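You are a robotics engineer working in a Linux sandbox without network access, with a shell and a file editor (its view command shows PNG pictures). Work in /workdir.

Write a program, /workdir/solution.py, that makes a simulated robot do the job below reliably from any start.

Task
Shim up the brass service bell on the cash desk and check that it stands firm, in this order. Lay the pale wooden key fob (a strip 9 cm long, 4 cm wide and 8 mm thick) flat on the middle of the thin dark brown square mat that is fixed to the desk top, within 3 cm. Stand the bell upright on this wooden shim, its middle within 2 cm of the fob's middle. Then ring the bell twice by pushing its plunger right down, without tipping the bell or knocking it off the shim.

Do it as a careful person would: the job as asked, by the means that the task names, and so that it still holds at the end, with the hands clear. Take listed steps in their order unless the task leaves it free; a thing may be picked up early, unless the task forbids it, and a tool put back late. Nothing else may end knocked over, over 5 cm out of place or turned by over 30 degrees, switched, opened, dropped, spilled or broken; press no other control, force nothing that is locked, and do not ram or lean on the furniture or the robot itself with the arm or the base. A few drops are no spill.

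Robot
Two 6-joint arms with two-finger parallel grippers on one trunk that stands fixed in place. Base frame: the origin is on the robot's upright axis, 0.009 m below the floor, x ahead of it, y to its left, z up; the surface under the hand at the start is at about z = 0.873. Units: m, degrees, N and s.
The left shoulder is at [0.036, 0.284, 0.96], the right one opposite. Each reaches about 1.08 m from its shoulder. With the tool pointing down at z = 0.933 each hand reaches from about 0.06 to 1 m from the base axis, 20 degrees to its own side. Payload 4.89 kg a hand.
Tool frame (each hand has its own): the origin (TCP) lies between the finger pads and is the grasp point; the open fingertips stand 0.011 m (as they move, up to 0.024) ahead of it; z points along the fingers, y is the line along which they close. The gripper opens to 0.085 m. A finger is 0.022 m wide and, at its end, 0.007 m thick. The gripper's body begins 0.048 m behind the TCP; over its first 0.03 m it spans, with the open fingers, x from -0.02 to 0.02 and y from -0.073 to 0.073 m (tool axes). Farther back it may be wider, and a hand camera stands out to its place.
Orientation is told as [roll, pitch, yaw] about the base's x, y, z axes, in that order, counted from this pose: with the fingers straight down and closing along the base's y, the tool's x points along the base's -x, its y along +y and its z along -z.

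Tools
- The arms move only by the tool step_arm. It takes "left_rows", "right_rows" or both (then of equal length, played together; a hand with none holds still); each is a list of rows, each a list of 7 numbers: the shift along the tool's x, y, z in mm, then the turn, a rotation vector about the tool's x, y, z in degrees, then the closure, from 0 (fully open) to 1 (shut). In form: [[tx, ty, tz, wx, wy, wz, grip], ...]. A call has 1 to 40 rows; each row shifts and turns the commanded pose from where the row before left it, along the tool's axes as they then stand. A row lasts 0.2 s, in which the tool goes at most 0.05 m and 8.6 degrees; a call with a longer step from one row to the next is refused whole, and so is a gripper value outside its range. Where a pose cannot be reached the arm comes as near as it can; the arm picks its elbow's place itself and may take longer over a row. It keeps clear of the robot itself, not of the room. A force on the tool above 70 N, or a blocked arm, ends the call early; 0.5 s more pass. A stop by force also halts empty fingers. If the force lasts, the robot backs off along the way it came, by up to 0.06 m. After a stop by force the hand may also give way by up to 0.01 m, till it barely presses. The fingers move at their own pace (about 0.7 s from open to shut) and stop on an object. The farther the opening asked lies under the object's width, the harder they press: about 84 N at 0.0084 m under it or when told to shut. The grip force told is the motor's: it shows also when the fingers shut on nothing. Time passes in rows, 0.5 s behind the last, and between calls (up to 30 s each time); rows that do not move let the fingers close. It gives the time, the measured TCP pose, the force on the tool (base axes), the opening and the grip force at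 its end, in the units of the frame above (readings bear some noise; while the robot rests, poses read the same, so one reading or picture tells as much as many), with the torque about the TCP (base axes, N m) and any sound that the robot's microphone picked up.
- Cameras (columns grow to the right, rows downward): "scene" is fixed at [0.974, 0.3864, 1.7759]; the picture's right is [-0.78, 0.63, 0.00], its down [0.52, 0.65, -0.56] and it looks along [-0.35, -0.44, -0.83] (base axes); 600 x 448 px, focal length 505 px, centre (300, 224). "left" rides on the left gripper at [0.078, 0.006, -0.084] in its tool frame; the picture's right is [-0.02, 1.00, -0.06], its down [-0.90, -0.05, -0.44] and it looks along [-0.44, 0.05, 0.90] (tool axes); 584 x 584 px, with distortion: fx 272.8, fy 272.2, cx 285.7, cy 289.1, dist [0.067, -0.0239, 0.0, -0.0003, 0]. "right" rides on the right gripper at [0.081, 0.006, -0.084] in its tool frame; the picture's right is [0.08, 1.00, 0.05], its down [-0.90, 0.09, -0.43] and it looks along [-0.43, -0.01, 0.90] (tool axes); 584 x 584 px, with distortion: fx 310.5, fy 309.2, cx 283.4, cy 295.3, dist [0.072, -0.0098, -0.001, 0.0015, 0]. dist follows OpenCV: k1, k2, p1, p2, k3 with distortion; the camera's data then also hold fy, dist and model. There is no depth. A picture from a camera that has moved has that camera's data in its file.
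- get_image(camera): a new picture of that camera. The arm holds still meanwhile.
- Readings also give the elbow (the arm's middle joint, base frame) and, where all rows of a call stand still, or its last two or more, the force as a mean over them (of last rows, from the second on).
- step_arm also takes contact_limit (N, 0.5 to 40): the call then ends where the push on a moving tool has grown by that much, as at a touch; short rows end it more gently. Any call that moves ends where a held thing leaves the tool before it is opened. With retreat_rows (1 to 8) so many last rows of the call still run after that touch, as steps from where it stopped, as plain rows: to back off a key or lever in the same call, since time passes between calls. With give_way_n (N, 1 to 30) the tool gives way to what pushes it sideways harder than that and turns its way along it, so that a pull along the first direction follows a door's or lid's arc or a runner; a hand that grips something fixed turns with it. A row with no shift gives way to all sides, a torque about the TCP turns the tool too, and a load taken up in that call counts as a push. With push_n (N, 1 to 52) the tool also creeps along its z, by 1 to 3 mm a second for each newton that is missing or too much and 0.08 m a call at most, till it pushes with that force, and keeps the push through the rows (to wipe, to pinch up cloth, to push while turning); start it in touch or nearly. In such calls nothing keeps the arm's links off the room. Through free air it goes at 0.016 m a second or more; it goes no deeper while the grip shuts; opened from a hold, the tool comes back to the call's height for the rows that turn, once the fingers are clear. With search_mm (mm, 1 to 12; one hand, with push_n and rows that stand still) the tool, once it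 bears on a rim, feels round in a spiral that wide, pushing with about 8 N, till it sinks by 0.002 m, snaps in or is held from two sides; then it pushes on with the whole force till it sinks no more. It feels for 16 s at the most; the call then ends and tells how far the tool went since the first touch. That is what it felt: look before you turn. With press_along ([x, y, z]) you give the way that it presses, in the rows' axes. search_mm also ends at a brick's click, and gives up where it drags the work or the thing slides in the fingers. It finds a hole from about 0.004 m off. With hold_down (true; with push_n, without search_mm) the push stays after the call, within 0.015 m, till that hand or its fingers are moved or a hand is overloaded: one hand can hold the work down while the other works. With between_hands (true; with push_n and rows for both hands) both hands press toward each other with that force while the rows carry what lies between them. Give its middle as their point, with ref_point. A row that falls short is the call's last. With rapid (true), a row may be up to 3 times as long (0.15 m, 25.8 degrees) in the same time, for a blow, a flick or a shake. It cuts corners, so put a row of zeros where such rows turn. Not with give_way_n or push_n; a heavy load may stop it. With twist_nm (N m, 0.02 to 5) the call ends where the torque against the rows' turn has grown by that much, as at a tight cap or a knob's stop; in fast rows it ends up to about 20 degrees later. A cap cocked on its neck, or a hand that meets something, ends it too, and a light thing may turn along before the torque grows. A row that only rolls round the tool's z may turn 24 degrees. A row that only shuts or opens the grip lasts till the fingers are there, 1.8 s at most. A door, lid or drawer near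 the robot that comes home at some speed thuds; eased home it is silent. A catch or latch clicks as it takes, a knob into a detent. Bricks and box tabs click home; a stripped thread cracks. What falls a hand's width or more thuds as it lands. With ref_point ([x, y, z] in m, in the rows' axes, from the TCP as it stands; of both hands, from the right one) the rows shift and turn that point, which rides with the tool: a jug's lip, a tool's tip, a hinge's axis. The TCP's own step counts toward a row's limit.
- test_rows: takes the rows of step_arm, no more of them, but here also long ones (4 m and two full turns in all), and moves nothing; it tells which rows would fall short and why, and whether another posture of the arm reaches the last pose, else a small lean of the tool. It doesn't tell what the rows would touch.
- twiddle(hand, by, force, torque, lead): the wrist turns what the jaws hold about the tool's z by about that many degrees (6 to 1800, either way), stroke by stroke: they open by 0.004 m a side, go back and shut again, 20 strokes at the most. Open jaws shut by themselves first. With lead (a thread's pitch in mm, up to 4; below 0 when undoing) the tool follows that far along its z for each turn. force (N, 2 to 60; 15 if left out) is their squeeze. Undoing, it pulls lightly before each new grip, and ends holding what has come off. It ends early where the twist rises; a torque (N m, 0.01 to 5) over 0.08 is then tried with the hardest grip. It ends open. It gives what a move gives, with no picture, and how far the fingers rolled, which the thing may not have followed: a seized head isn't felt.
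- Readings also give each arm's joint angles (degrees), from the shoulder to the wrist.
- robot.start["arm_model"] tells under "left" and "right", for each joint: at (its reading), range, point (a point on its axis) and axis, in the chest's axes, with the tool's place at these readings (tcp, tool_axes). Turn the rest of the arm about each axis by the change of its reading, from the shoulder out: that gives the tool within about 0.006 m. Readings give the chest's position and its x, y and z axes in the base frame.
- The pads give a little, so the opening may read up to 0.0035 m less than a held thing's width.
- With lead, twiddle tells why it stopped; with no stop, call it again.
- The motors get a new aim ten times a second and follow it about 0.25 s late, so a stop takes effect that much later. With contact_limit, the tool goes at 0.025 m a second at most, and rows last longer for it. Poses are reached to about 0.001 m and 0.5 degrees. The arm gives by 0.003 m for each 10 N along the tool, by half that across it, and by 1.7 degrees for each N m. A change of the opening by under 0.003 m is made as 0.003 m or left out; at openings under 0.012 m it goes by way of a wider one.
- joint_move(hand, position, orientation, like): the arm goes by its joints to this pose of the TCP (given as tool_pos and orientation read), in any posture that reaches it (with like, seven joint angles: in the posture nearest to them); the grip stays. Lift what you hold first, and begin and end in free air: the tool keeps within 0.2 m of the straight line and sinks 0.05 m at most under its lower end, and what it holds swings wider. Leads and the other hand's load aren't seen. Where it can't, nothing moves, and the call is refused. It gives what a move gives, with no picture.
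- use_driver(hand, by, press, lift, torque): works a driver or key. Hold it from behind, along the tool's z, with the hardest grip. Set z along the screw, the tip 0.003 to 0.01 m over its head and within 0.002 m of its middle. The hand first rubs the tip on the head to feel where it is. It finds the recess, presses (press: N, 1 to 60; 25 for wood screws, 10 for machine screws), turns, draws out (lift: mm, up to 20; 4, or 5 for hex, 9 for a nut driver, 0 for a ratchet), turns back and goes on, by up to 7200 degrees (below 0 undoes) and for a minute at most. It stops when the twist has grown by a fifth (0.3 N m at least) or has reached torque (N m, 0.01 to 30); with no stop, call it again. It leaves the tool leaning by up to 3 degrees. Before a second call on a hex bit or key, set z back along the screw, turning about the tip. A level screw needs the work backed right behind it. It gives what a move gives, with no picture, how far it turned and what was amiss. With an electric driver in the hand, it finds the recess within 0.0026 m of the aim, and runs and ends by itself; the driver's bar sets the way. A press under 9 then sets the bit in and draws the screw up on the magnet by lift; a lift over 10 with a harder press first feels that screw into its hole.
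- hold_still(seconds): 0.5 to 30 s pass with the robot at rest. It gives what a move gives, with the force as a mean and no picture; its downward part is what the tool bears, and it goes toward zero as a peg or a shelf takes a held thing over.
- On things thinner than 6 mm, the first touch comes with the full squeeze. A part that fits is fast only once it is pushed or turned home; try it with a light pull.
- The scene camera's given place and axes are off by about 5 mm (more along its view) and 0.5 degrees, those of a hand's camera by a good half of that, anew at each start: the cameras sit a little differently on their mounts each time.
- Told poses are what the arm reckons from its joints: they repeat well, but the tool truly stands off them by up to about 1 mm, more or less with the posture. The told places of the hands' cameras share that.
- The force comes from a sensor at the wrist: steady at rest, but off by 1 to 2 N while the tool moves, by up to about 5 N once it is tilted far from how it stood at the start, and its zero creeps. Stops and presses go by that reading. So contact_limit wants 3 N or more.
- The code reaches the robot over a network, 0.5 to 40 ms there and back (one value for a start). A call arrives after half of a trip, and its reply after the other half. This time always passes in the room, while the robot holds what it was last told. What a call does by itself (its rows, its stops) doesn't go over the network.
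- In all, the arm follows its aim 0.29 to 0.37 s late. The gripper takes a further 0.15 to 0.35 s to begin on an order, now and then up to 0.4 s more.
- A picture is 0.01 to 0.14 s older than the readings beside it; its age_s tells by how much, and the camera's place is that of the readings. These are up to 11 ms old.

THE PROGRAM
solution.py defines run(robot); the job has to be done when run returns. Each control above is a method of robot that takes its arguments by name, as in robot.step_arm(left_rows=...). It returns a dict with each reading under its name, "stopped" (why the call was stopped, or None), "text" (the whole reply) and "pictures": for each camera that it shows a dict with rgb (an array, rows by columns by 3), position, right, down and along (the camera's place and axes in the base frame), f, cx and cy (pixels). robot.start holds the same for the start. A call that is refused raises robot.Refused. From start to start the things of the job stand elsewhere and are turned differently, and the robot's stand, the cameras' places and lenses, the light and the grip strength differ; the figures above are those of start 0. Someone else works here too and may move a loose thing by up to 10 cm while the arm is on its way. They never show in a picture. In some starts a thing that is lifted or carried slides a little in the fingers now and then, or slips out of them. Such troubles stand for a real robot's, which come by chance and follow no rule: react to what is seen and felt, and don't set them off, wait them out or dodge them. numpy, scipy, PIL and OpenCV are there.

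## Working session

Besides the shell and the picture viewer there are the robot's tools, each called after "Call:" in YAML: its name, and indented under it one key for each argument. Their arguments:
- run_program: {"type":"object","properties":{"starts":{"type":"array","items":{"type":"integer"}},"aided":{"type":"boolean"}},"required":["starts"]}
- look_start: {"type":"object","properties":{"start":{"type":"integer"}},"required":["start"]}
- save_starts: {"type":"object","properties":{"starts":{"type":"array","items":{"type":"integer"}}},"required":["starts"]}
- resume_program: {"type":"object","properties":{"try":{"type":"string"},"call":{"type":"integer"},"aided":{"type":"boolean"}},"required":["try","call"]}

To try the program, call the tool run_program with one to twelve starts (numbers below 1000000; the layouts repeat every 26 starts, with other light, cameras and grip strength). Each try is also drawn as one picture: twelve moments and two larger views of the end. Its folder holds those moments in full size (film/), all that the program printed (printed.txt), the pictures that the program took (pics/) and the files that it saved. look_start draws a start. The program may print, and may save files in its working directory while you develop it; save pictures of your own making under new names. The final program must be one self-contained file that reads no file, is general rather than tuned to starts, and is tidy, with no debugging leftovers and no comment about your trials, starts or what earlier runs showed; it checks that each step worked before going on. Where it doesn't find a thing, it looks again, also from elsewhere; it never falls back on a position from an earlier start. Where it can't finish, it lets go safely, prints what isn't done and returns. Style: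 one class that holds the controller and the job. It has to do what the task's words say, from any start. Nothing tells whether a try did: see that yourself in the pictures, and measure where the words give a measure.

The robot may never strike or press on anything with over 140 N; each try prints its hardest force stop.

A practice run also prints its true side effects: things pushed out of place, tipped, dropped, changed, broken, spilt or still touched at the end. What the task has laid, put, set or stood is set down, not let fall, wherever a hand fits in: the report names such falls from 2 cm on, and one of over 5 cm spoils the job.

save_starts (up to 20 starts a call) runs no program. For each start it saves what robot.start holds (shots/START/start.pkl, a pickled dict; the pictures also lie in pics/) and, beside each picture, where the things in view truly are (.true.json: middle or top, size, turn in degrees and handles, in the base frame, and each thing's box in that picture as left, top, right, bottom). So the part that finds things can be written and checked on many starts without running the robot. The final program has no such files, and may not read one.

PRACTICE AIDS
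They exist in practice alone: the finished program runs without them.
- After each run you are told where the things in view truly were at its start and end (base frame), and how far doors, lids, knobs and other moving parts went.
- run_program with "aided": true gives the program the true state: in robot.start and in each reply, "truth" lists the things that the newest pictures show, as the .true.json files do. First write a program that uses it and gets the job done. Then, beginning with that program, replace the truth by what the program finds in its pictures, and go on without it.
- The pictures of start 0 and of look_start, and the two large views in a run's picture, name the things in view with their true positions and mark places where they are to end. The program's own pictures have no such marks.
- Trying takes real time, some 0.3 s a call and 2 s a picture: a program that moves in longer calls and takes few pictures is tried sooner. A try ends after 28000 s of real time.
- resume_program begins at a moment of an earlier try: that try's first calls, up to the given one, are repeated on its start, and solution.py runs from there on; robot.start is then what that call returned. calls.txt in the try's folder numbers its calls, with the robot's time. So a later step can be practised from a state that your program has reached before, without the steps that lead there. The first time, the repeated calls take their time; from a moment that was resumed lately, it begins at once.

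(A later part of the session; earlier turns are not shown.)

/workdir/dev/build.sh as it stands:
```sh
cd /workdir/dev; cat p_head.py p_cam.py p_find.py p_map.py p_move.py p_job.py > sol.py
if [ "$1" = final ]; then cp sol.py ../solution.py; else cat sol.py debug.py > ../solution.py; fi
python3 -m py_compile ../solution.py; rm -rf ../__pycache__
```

```bash
cd /workdir/dev; cat p_job.py
```

```text
    # ------------------------------------------------------------------ planning

    def stances(self, arm, point, width, obstacles):
        """(cost, heading, lean) for each way to bring the fingertips to a point from the robot's side.

        The hand always leans somewhat, which keeps wrist and camera off what stands beyond.
        """
        out = point - arm.shoulder
        bearing, hand = np.degrees(np.arctan2(out[1], out[0])), hand_points(JAW_OPEN)
        found = []
        for turn, lean in product((4, 12, 20, 28, 332, 340), range(24, 61, 3)):
            heading = bearing - arm.side * turn
            cost = self.crowding(arm, [tip_pose(point, heading, lean, width)], hand, obstacles)
            if cost < np.inf:
                found.append((cost + ((lean - 24) / 10) ** 2 + min(abs(turn - 12) / 16, 4), heading, lean))
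        return sorted(found)

    def fob_grips(self, arm, obstacles):
        """(cost, pose, opening) for each way to take the fob by its long sides."""
        fob, found = self.things["fob"], []
        headings = fob.heading + np.arange(-540, 541, 180)
        for play in (0.022, 0.012):
            opening = fob.size[1] + play
            hand = hand_points(opening)
            for heading, lean, along in product(headings, range(0, 49, 6), (0, -0.014, 0.014)):
                point = fob.place - FOB_THICKNESS * UP + along * way(heading)
                pose = tip_pose(point, heading, lean, opening)
                cost = self.crowding(arm, [pose], hand, obstacles)
                if cost < np.inf:
                    cost += 1.5 * (play < 0.02) + 2.0 * (along != 0) + self.misgiving(pose)
                    found.append((cost, pose, opening))
        return found

    def misgiving(self, pose):
        """A cost for repeating a grip that has failed."""
        return sum(8 * np.exp(-(((pose - bad) / [0.02, 0.02, 0.05, 25, 15]) ** 2).sum())
                   for bad in self.bad_grips)

    def plan_fob(self):
        """Take the fob to the mat or, if no one hand can, to where the other hand can go on."""
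        fob, mat = self.things["fob"], self.things["mat"]
        obstacles, plans = self.obstacles(with_bell=True), []
        stops = [(0.0, mat.place)]
        for share in (0.2, 0.4, 0.6):
            point = np.r_[fob.place[0] + share * (mat.place[0] - fob.place[0]), 0.5 * mat.place[1], self.desk]
            stops.append((60 + self.intrusion(self.grid(point, 0.05, 0.01).reshape(-1, 3), obstacles), point))
        for arm in self.arms.values():
            grips = self.fob_grips(arm, obstacles)
            for detour, point in stops:
                stances = self.stances(arm, point, fob.size[1], obstacles)[:4]
                for (cost, heading, lean), (grip_cost, grip, opening) in product(stances, grips):
                    cost += grip_cost + detour + ((lean - grip[4]) / 18) ** 2 + abs(heading - grip[3]) / 90
                    plans.append(SimpleNamespace(cost=cost, arm=arm, grip=grip, opening=opening,
                                                 point=point, heading=heading, lean=lean))
        return self.cheapest(plans, "fob")

    def plan_bell(self):
        """Take the bell low on its side and carry it low, at one lean so that it stays upright."""
        bell, fob = self.things["bell"], self.things["fob"]
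        radius = self.first_seen["bell"].size[0]
        width = min(1.98 * radius, JAW_OPEN - 0.004)
        up_side = radius * np.interp(-width / 2 / radius, -BELL_PROFILE[1:, 0], BELL_PROFILE[1:, 1]) - 0.002
        pinch, goal = bell.place + up_side * UP, fob.place + up_side * UP
        obstacles, hand, plans = self.obstacles(with_bell=False), hand_points(JAW_OPEN), []
        foot = radius * way(np.arange(0.0, 360, 20)) - up_side * UP
        for arm in self.arms.values():
            for cost, heading, lean in self.stances(arm, goal, width, obstacles)[:8]:
                for turn in range(-180, 181, 12):
                    grip = tip_pose(pinch, heading + turn, lean, width)
                    fixed = cost + abs(turn) / 45 + 2 * (arm is not self.arm) + self.misgiving(grip)
                    fixed += self.crowding(arm, [grip], hand, obstacles)
                    for lift in (0.012, 0.03, 0.06, 0.09):
                        if fixed + 150 * lift >= min([plan.cost for plan in plans], default=np.inf):
                            break
                        track = np.linspace(pinch, goal - 0.1 * way(heading), 7)
                        track[:, 2] = max(pinch[2], goal[2]) + lift
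                        poses = [tip_pose(point, heading + turn * share, lean, width)
                                 for point, share in zip(track, np.linspace(1, 0, 7))]
                        carrying = (self.crowding(arm, poses, hand, obstacles) + 150 * lift
                                    + self.intrusion((track[:, None] + foot).reshape(-1, 3), obstacles))
                        plans.append(SimpleNamespace(
                            cost=fixed + carrying, arm=arm, grip=grip, opening=JAW_OPEN, poses=poses))
        return self.cheapest(plans, "bell")

    @staticmethod
    def cheapest(plans, kind):
        plans = [plan for plan in plans if plan.cost < np.inf]
        if not plans:
            raise RuntimeError(f"no hand can take the {kind} to its place")
        return min(plans, key=lambda plan: plan.cost)

    # ------------------------------------------------------------------ the job

    def survey(self):
        """Look the desk over with every camera; find its height, the things and the clutter."""
        views = [self.look(hand) for hand in SIDE]
        for self.arm in self.arms.values():
            self.park()
        views += [self.look("scene")] + self.tour()
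        self.use(self.arms["left"])
        views += self.tour()
        self.desk = self.find_desk(views, self.lookout_height - np.arange(0.15, 0.5, 0.006))
        self.calibrate(views)
        found = {kind: self.find(kind, views) for kind in LEVEL}
        missing = [kind for kind in found if found[kind] is None]
        if missing:
            self.lookout_height = self.desk + 0.2 + (self.lookout_height - self.desk - 0.15) % 0.12
            raise RuntimeError("not found on the desk: " + ", ".join(missing))
        self.overview, self.first_seen = views, found
        self.things = {kind: self.make_thing(kind, thing.place, thing.heading, thing.size)
                       for kind, thing in found.items()}
        self.clutter = self.map_clutter(views)

    def feel_desk(self, height, close_views):
        """Take the desk's height from a touch, and correct the cameras and places by it."""
        self.desk, self.desk_felt = height, True
        self.calibrate(self.overview + close_views)
        for kind, thing in self.first_seen.items():
            thing.place[2] = self.things[kind].place[2] = height + LEVEL[kind]
            self.first_seen[kind] = self.fit(thing, self.overview)

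    def two_looks(self, place):
        """Pictures of a place from two points above it."""
        out = place - self.arm.shoulder
        heading = np.degrees(np.arctan2(out[1], out[0])) - self.arm.side * 25
        views = []
        self.rise()
        self.set_jaws(JAW_OPEN)
        for back in (0.12, 0.04):
            self.travel(self.aloft(np.r_[place - back * way(heading), heading, 33.0], TRAVEL_HEIGHT + 0.01))
            views.append(self.look())
        return views

    def locate(self, kind):
        """Find a thing afresh: first where it was last known, then over the whole desk."""
        place, rests = self.things[kind].place, (0.0, 0.012, 0.025, 0.04, 0.057)
        for arm in (None, self.arm, *self.arms.values()):
            if arm:
                self.use(arm)
                sighted = self.find(kind, self.tour() + [self.look("scene")], rests=rests)
                if sighted is None:
                    continue
                place = sighted.place
            thing = self.find(kind, self.two_looks(place), place, 0.14, rests)
            if thing:
                if abs(thing.place[2] - self.desk - LEVEL[kind]) < 0.004:
                    thing.place[2], thing.slant = self.floor(thing.place) + LEVEL[kind], np.zeros(2)
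                    thing = self.fit(thing, thing.views, reach=0.004)
                self.things[kind] = thing
                return thing
        raise RuntimeError(f"the {kind} is nowhere to be seen")

    def floor(self, place):
        """The height of the desk or the mat at a place."""
        mat = self.things["mat"]
        return mat.place[2] if apart(place, mat.place) < mat.size[0] / 2 else self.desk

    def stays(self, kind, view):
        """Note where a view shows a thing that the hand is making for, and return how far it is off."""
        known = self.things[kind]
        seen = self.confirm(known, view)
        if seen is None:
            raise RuntimeError(f"the {kind} is not where it was")
        self.things[kind] = seen
        if apart(seen.place, known.place) > 0.008 or abs((seen.heading - known.heading + 90) % 180 - 90) > 8:
            raise RuntimeError(f"the {kind} has moved")
        return seen.place - known.place

    def reach_for(self, kind, plan, hover):
        """Bring the open jaws to just over a thing, looking on the way. Returns pose and views."""
        self.use(plan.arm)
        self.travel(self.aloft(plan.grip))
        self.set_jaws(JAW_OPEN)
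        views = [self.look()]
        grip = moved(plan.grip, self.stays(kind, views[-1]))
        self.arm.opening = plan.opening
        if self.move(moved(grip, hover * UP), pace=0.01, rest=1, contact_limit=6):
            self.bad_grips.append(plan.grip)
            raise RuntimeError(f"the hand met something on its way to the {kind}")
        views.append(self.look())
        self.adopt_pose()
        return moved(grip, self.stays(kind, views[-1])), views

    def grasp(self, kind, plan, opening, widths):
        """Shut the jaws and check by their opening that they hold the thing squarely."""
        self.set_jaws(opening)
        width = float(self.sensed("width"))
        if not widths[0] < width < widths[1] or self.sensed("finger_force") < 4:
            self.bad_grips.append(plan.grip)
            self.set_jaws(plan.opening)
            raise RuntimeError(f"the jaws did not get the {kind}")
        self.held = SimpleNamespace(kind=kind, width=width)

    def release(self):
        """Open the jaws and draw them off what they have set down."""
        width, self.held = self.held.width, None
        self.set_jaws(min(width + 0.025, JAW_OPEN))
        self.shift(0.02 * UP - 0.015 * self.arm.axes[:, 2], pace=0.01)

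    def lay_fob(self):
        plan = self.plan_fob()
        grip, views = self.reach_for("fob", plan, 0.025)
        fob, width = self.things["fob"], self.first_seen["fob"].size[1]
        touched = self.move(moved(grip, -0.008 * UP), pace=0.002, contact_limit=4)
        self.move(rest=1)
        above = self.sensed("tool_pos")[2] - grip[2]
        if above > 0.0065:
            self.bad_grips.append(plan.grip)
            raise RuntimeError("the fingers did not get down beside the fob")
        if touched and not self.desk_felt and fob.place[2] < self.desk + FOB_THICKNESS + 0.001:
            self.feel_desk(self.desk + above, views)
        swing = (fingertip(width) - fingertip(plan.opening)) * np.cos(np.radians(grip[4]))
        self.shift((swing + 0.0012) * UP)
        self.grasp("fob", plan, width - 0.006, (width - 0.005, width + 0.005))

        pinch = self.arm.pose[:3] - tip_pose(np.zeros(3), *grip[3:], width)[:3]
        point = plan.point + way(plan.heading) * ((pinch - fob.place) @ way(grip[3]))
        goal = tip_pose(point, plan.heading, plan.lean, width)
        self.travel(self.aloft(moved(goal, -0.04 * way(plan.heading))), pace=0.03)
        self.move(moved(goal, 0.05 * UP), pace=0.02)
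        fob.place[:2] = plan.point[:2]
        # A fob that was taken at another lean touches with one end first and pivots flat.
        self.move(moved(goal, 0.001 * UP), pace=0.003, contact_limit=25)
        self.release()
        self.inspect_fob()
        if not self.fob_laid:
            raise RuntimeError("the fob does not lie on the middle of the mat yet")

    def inspect_fob(self):
        fob, mat = self.locate("fob"), self.things["mat"]
        flat = abs(fob.place[2] - mat.place[2] - FOB_THICKNESS) < 0.005
        self.fob_laid = flat and apart(fob.place, mat.place) < FOB_TOLERANCE

    def stand_bell(self):
        plan = self.plan_bell()
        grip, _ = self.reach_for("bell", plan, 0.04)
        self.move(grip, pace=0.004, rest=1, contact_limit=5)
        if self.sensed("tool_pos")[2] > grip[2] + 0.005:
            self.bad_grips.append(plan.grip)
            raise RuntimeError("the fingers did not get down beside the bell")
        self.stays("bell", self.look())
        bell, across = self.things["bell"], 2 * self.first_seen["bell"].size[0]
        self.grasp("bell", plan, 0.0, (0.85 * across, 1.02 * across))
        in_hand = bell.place - self.sensed("tool_pos")

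        self.shift(UP * (plan.poses[0][2] - self.arm.pose[2]), pace=0.008)
        self.move(*plan.poses[1:], pace=0.015, rest=1)
        view, bell.place = self.look(), self.sensed("tool_pos") + in_hand
        fob = self.confirm(self.things["fob"], view)
        if fob is None or apart(fob.place, self.things["mat"].place) > FOB_TOLERANCE:
            self.move(*plan.poses[::-1], pace=0.015)
            self.fob_laid = False
            raise RuntimeError("the fob is no longer seen on the middle of the mat")
        self.things["fob"] = fob

        self.shift((fob.place - bell.place) * [1, 1, 0], pace=0.015, rest=1)
        bell.place = self.sensed("tool_pos") + in_hand
        seen = self.confirm(bell, self.look()) or bell
        self.shift((fob.place - seen.place) * [1, 1, 0], pace=0.005)
        self.shift(UP * (fob.place[2] - bell.place[2] - 0.006), pace=0.0015, contact_limit=5)
        self.release()
        self.inspect_bell()
        if not self.bell_stood:
            raise RuntimeError("the bell does not stand on the middle of the fob yet")

    def inspect_bell(self):
        bell, fob = self.locate("bell"), self.things["fob"]
        on_top = abs(bell.place[2] - fob.place[2]) < 0.005
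        self.bell_stood = on_top and apart(bell.place, fob.place) < BELL_TOLERANCE
        if self.bell_stood:
            bell.place[2] = fob.place[2]
            self.things["bell"] = self.fit(bell, bell.views, reach=0.004)
        else:
            self.rings = 0

    def ring_bell(self):
        """Ring with the shut fingertips, and see afterwards that the bell has stayed on the shim."""
        bell = self.things["bell"]
        top = bell.place + PLUNGER_TOP * self.first_seen["bell"].size[0] * UP
        obstacles = self.obstacles(with_bell=False)
        plan = self.cheapest([SimpleNamespace(cost=cost + 5 * (arm is not self.arm), arm=arm,
                                              touch=tip_pose(top - 0.001 * way(heading), heading, lean, 0.0))
                              for arm in self.arms.values()
                              for cost, heading, lean in self.stances(arm, top, 0.0, obstacles)], "plunger")
        self.use(plan.arm)
        self.travel(self.aloft(plan.touch))
        self.move(moved(plan.touch, 0.03 * UP), pace=0.02, rest=1)
        touch = moved(plan.touch, self.stays("bell", self.look()))
        self.set_jaws(0.0)
        while self.rings < RINGS:
            self.move(moved(touch, 0.008 * UP), pace=0.008, rest=1)
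            self.adopt_pose()
            rang = self.push_plunger(touch)
            self.move(moved(touch, 0.015 * UP), pace=0.008)
            if not rang:
                raise RuntimeError("the bell did not ring")
            self.rings += 1
        self.inspect_bell()
        if not self.bell_stood:
            raise RuntimeError("the bell has left the shim")

    def push_plunger(self, touch):
        """One stroke, deepened until the bell has sounded and the plunger gives no further."""
        axes = tool_axes(*touch[3:])
        give = axes @ (ARM_GIVE * axes[2])  # aiming along this makes the push purely downward
        idle = self.sensed("force")[2]
        bottom = moved(touch, -PLUNGER_TRAVEL * UP)
        self.move(bottom, moved(bottom, -RING_FORCE * give), pace=0.003, rest=2)
        heard = "heard:" in self.reading["text"]
        for _ in range(12):
            height = self.sensed("tool_pos")[2]
            self.shift(-5 * give, rest=2)
            heard = heard or "heard:" in self.reading["text"]
            force, sank = self.sensed("force")[2] - idle, height - self.sensed("tool_pos")[2]
            if heard and force > RING_FORCE and sank < 0.0004:
                return True
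            if force > RING_FORCE_LIMIT or height < bottom[2] - 0.005:
                break
        return heard

    def recover(self):
        """Set down what is held, get the hand clear and see anew how things stand."""
        self.let_go()
        if self.fob_laid:
            self.inspect_bell()
        if self.things and not self.bell_stood:
            covered = self.fob_laid and apart(self.things["bell"].place, self.things["fob"].place) < 0.08
            if not covered:
                self.inspect_fob()

    def let_go(self):
        if self.held:
            self.things[self.held.kind].place[:2] = self.arm.pose[:2]
            self.move(self.aloft(self.arm.pose, 0.0), pace=0.004, contact_limit=5)
            self.release()
        if self.things:
            self.rise()

    def steps_left(self):
        steps = (("find the things", self.survey, self.things),
                 ("lay the fob on the mat", self.lay_fob, self.fob_laid),
                 ("stand the bell on the fob", self.stand_bell, self.bell_stood),
                 ("ring the bell twice", self.ring_bell, self.rings >= RINGS))
        return [(name, step) for name, step, done in steps if not done]

    def run(self):
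        mishaps, upset = 0, False
        while (upset or self.steps_left()) and mishaps < MAX_MISHAPS:
            try:
                (self.recover if upset else self.steps_left()[0][1])()
                upset = False
            except (RuntimeError, self.robot.Refused) as trouble:
                print(f"Trouble: {trouble}.")
                mishaps, upset = mishaps + 1, True
        try:
            self.let_go()
            self.go_to_post(LOOKOUTS[0])
        except (RuntimeError, self.robot.Refused) as trouble:
            print(f"Trouble in clearing the hand: {trouble}.")
        left = [name for name, _ in self.steps_left()] or ["check the result"] * upset
        print("Not done: " + "; ".join(left) + "." if left else "Done: the bell is shimmed and has rung twice.")


def run(robot):
    BellShimmer(robot).run()
```

```bash
cd /workdir; sh dev/build.sh; wc -l solution.py; cat dev/t6.py; cat dev/off.py; cat dev/show.py; cat dev/mont.py
```

```text
1081 solution.py
from off import *
np.set_printoptions(precision=3)
for d in RUNS:
    J,V=calibrated(d);vs=V[1:8]
    J.first_seen={k:J.find(k,vs) for k in LEVEL};J.things={k:J.make_thing(k,t.place,t.heading,t.size) for k,t in J.first_seen.items()}
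    J.clutter=J.map_clutter(vs);t=time.time();p=J.plan_fob();t1=time.time();J.arm=p.arm
    J.things['fob'].place=J.things['mat'].place+UP*.008;b=J.plan_bell()
    k=V[7].k['read'];h=V[7].camera;J.reading=k;J.arm=J.arms[h];J.adopt_pose();sp,roll=J.posture(J.arm,J.arm.pose);q=k[h+'_joint angles']
    print(d.split('start')[-1],f'{t1-t:.1f} {time.time()-t1:.1f}',p.arm.hand,f'{p.cost:.1f}',p.grip[3:].round(),round(p.opening,3),round(p.heading),p.lean,'| bell',b.arm.hand,f'{b.cost:.1f}',b.grip[3:].round(),b.poses[-1][3].round(),(b.poses[0][2]-b.grip[2]).round(3),'| chk',round(sp-.817*(1-np.cos(np.radians(q[3]/2))),4),round(roll-q[6],1))
import sys,pickle,glob,time,os,numpy as np,cv2
sys.path.insert(0,'/workdir/dev')
from mont import mont
from types import SimpleNamespace
np.set_printoptions(precision=1,suppress=True,linewidth=200)
src=''.join(open(f'/workdir/dev/{p}.py').read() for p in ['p_head','p_cam','p_find','p_map','p_move','p_job'] if os.path.exists(f'/workdir/dev/{p}.py'))
open('/workdir/dev/sol.py','w').write(src)
from sol import *
def loadrun(d,n=99):
    st=int(d.split('start')[-1])
    start=pickle.load(open(d+'/start.pkl' if os.path.exists(d+'/start.pkl') else f'/workdir/shots/{st}/start.pkl','rb'))
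    J=BellShimmer(SimpleNamespace(start=start))
    V=[J.make_view(c,p) for c,p in start['pictures'].items()]
    for v,p in zip(V,start['pictures'].values()): v.rgb=p['rgb'];v.tag='start'
    for f in sorted(glob.glob(d+'/v*.pkl'))[:n]:
        k=pickle.load(open(f,'rb'));J.reading=k['read'];v=J.make_view(k['cam'],k['pic']);v.T=k['T'];v.tag=k['tag'];v.rgb=k['pic']['rgb'];v.k=k;V.append(v)
    for v in V[:3]: v.T=V[3].T
    return J,V
def calibrated(d):
    J,V=loadrun(d)
    if os.path.exists(d+'/cal.p'): J.desk,J.mounts=pickle.load(open(d+'/cal.p','rb'))
    return J,V
RUNS=sorted(glob.glob('/workdir/runs/00[45]_*'))
import sys,pickle,glob
sys.path.insert(0,'/workdir/dev')
from mont import mont
d=glob.glob(f'/workdir/runs/{sys.argv[1]}*')[0];ids=[int(a) for a in sys.argv[2:]]
mont([pickle.load(open(f'{d}/v{i:02d}.pkl','rb'))['pic']['rgb'] for i in ids],min(3,len(ids)),'/workdir/dev/show.png',ids)
import pickle,sys,numpy as np
from PIL import Image, ImageDraw
def mont(ims,cols,name,labels=None):
    h=max(i.shape[0] for i in ims);w=max(i.shape[1] for i in ims)
    rows=(len(ims)+cols-1)//cols
    M=Image.new('RGB',(w*cols,h*rows))
    d=ImageDraw.Draw(M)
    for k,i in enumerate(ims):
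        M.paste(Image.fromarray(i),(k%cols*w,k//cols*h))
        if labels: d.text((k%cols*w+4,k//cols*h+4),str(labels[k]),fill=(0,255,255))
    M.save(name)
if __name__=='__main__':
    for a in range(0,16,6):
        ss=[s for s in range(a,min(a+6,16))]
        mont([pickle.load(open(f'shots/{s}/start.pkl','rb'))['pictures']['scene']['rgb'] for s in ss],3,f'dev/m{a}.png',ss)
```

Call:
run_program:
  starts: [0,1]
  aided: true

```text
start 0: the program ran to its end; ended at 204 s after 119 calls; force stops 0; side effects: none; picture: runs/006_start0/film.png
truly, at the start (base frame, m): wooden key fob middle [0.562, -0.218, 0.877], turned 36.0 degrees; label deactivator pad top [0.95, 0.029, 0.875], turned -48.0 degrees; service bell middle [0.751, -0.049, 0.894], turned -60.0 degrees; service bell plunger middle [0.751, -0.049, 0.921], slid to -0.0 (shut 0.0, open 0.003); near desk security case lid middle [0.668, -0.32, 0.93], turned to -0.0 degrees (shut 0.0, open 105.0); security case middle [0.668, -0.32, 0.9], turned -63.0 degrees; sunglasses middle [0.675, -0.316, 0.897], turned -63.0 degrees; gift card middle [0.493, -0.158, 0.874], turned 53.0 degrees; surf wax box middle [0.634, 0.052, 0.885], turned 47.0 degrees; bearing box middle [0.559, -0.106, 0.884], turned 56.0 degrees; rubber stamp middle [0.717, -0.138, 0.91], turned -56.0 degrees; sunblock tin middle [0.737, 0.119, 0.885], turned -176.0 degrees; ink pad middle [0.816, -0.226, 0.879], turned -42.0 degrees; bank card middle [0.809, 0.214, 0.874], turned 65.0 degrees
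truly, at the end (base frame, m): wooden key fob middle [0.554, -0.281, 0.877], turned 36.0 degrees; label deactivator pad top [0.95, 0.029, 0.875], turned -48.0 degrees; service bell middle [0.751, -0.049, 0.894], turned -60.0 degrees; service bell plunger middle [0.751, -0.049, 0.921], slid to -0.0 (shut 0.0, open 0.003); near desk security case lid middle [0.668, -0.32, 0.93], turned to -0.0 degrees (shut 0.0, open 105.0); sunglasses middle [0.675, -0.316, 0.897], turned -63.0 degrees; security case middle [0.668, -0.32, 0.9], turned -63.0 degrees; gift card middle [0.493, -0.158, 0.874], turned 53.0 degrees; rubber stamp middle [0.717, -0.138, 0.91], turned -56.0 degrees; bearing box middle [0.559, -0.106, 0.884], turned 56.0 degrees; ink pad middle [0.816, -0.226, 0.879], turned -42.0 degrees; loyalty card middle [0.84, -0.132, 0.873], turned 42.0 degrees; surf wax box middle [0.634, 0.052, 0.885], turned 47.0 degrees
truly, parts that move: service bell plunger slides from 0 (shut) to 3 (open) mm: -0 at the start, -0 to -0 on the way, -0 at the end; near desk security case lid turns from 0 (shut) to 105 (open) degrees: -0 at the start, -0 to -0 on the way, -0 at the end
Trouble: the fob is not where it was.
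Trouble: the fob is not where it was.
Trouble: the fob is not where it was.
Trouble: the fob is not where it was.
Trouble: the fob is not where it was.
Trouble: the fob is not where it was.
Trouble: the fob is not where it was.
Trouble: the fob is not where it was.
Trouble: the fob is not where it was.
Trouble: the fob is not where it was.
Not done: lay the fob on the mat; stand the bell on the fob; ring the bell twice.

start 1: the program crashed; ended at 155 s after 76 calls; force stops 0; side effects: none; picture: runs/006_start1/film.png
truly, at the start (base frame, m): wooden key fob middle [0.491, -0.019, 0.936], turned -8.0 degrees; label deactivator pad top [0.977, -0.08, 0.934], turned -89.0 degrees; service bell middle [0.769, 0.0, 0.955], turned -98.0 degrees; service bell plunger middle [0.769, 0.0, 0.984], slid to -0.0 (shut 0.0, open 0.003); near desk security case lid middle [0.46, -0.157, 0.994], turned to -0.0 degrees (shut 0.0, open 105.0); bearing box middle [0.531, 0.147, 0.944], turned 8.0 degrees; gift card middle [0.456, 0.067, 0.932], turned -14.0 degrees; sunglasses middle [0.469, -0.156, 0.957], turned -83.0 degrees; security case middle [0.46, -0.157, 0.962], turned -83.0 degrees; surf wax box middle [0.705, 0.179, 0.975], turned 124.0 degrees; rubber stamp middle [0.652, -0.004, 0.972], turned -35.0 degrees; ink pad middle [0.582, -0.129, 0.939], turned -95.0 degrees; sunblock tin middle [0.819, 0.21, 0.944], turned -99.0 degrees
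truly, at the end (base frame, m): wooden key fob middle [0.98, -0.082, 0.938], turned -148.0 degrees; label deactivator pad top [0.977, -0.08, 0.934], turned -89.0 degrees; service bell middle [0.981, -0.081, 0.965], turned 167.0 degrees; service bell plunger middle [0.981, -0.081, 0.994], slid to -0.0 (shut 0.0, open 0.003); loyalty card middle [0.773, -0.137, 0.932], turned 1.0 degrees; bank card middle [1.006, 0.152, 0.932], turned 1.0 degrees; rubber stamp middle [0.652, -0.004, 0.972], turned -35.0 degrees; sunblock tin middle [0.819, 0.21, 0.944], turned -99.0 degrees; surf wax box middle [0.705, 0.179, 0.975], turned 124.0 degrees; ink pad middle [0.582, -0.129, 0.939], turned -95.0 degrees; twenty dollar banknote middle [0.884, -0.473, 0.933], its own corners [[0.803, -0.441, 0.932], [0.805, -0.509, 0.932], [0.965, -0.505, 0.932], [0.964, -0.437, 0.932]], 100% lying open
truly, parts that move: service bell plunger slides from 0 (shut) to 3 (open) mm: -0 at the start, -0 to -0 on the way, -0 at the end; near desk security case lid turns from 0 (shut) to 105 (open) degrees: -0 at the start, -0 to -0 on the way, -0 at the end
Trouble: the fingers did not get down beside the fob.
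Traceback (most recent call last):
  File "solution.py", line 1081, in run
    r = _Robot(robot); r.job = _Debug(r); r.job.run(); _log('cpu', _time.process_time())
                                          ~~~~~~~~~^^
  File "solution.py", line 1016, in run
    (self.recover if upset else self.steps_left()[0][1])()
    ~~~~~~~~~~~~~~~~~~~~~~~~~~~~~~~~~~~~~~~~~~~~~~~~~~~~^^
  File "solution.py", line 928, in stand_bell
    self.inspect_bell()
    ~~~~~~~~~~~~~~~~~^^
  File "solution.py", line 933, in inspect_bell
    bell, fob = self.locate("bell"), self.things["fob"]
                ~~~~~~~~~~~^^^^^^^^
  File "solution.py", line 810, in locate
    thing = self.find(kind, self.two_looks(place), place, 0.14, rests)
  File "solution.py", line 1069, in find
    t = super().find(kind, *a, **k); s._say('find', kind, t); return t
  File "solution.py", line 450, in find
    fits = [self.fit(guess, views, free_height=len(rests) > 1) for guess in guesses]
            ~~~~~~~~^^^^^^^^^^^^^^^^^^^^^^^^^^^^^^^^^^^^^^^^^^
  File "solution.py", line 394, in fit
    sightings = [self.edges(varied(values), view, reach * share) for view in views]
                 ~~~~~~~~~~^^^^^^^^^^^^^^^^^^^^^^^^^^^^^^^^^^^^^
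  File "solution.py", line 367, in edges
    strips = [self.sample(view, rays + tangents[:, None] * pixel * k) for k in (-2, -1, 0, 1, 2)]
              ~~~~~~~~~~~^^^^^^^^^^^^^^^^^^^^^^^^^^^^^^^^^^^^^^^^^^^^
  File "solution.py", line 175, in sample
    return (cv2.remap(image, pixels, None, cv2.INTER_LINEAR, borderMode=cv2.BORDER_REPLICATE),
            ~~~~~~~~~^^^^^^^^^^^^^^^^^^^^^^^^^^^^^^^^^^^^^^^^^^^^^^^^^^^^^^^^^^^^^^^^^^^^^^^^
cv2.error: OpenCV(4.12.0) /io/opencv/modules/imgproc/src/imgwarp.cpp:1713: error: (-215:Assertion failed) dst.cols < SHRT_MAX && dst.rows < SHRT_MAX && src.cols < SHRT_MAX && src.rows < SHRT_MAX in function 'remap'
```

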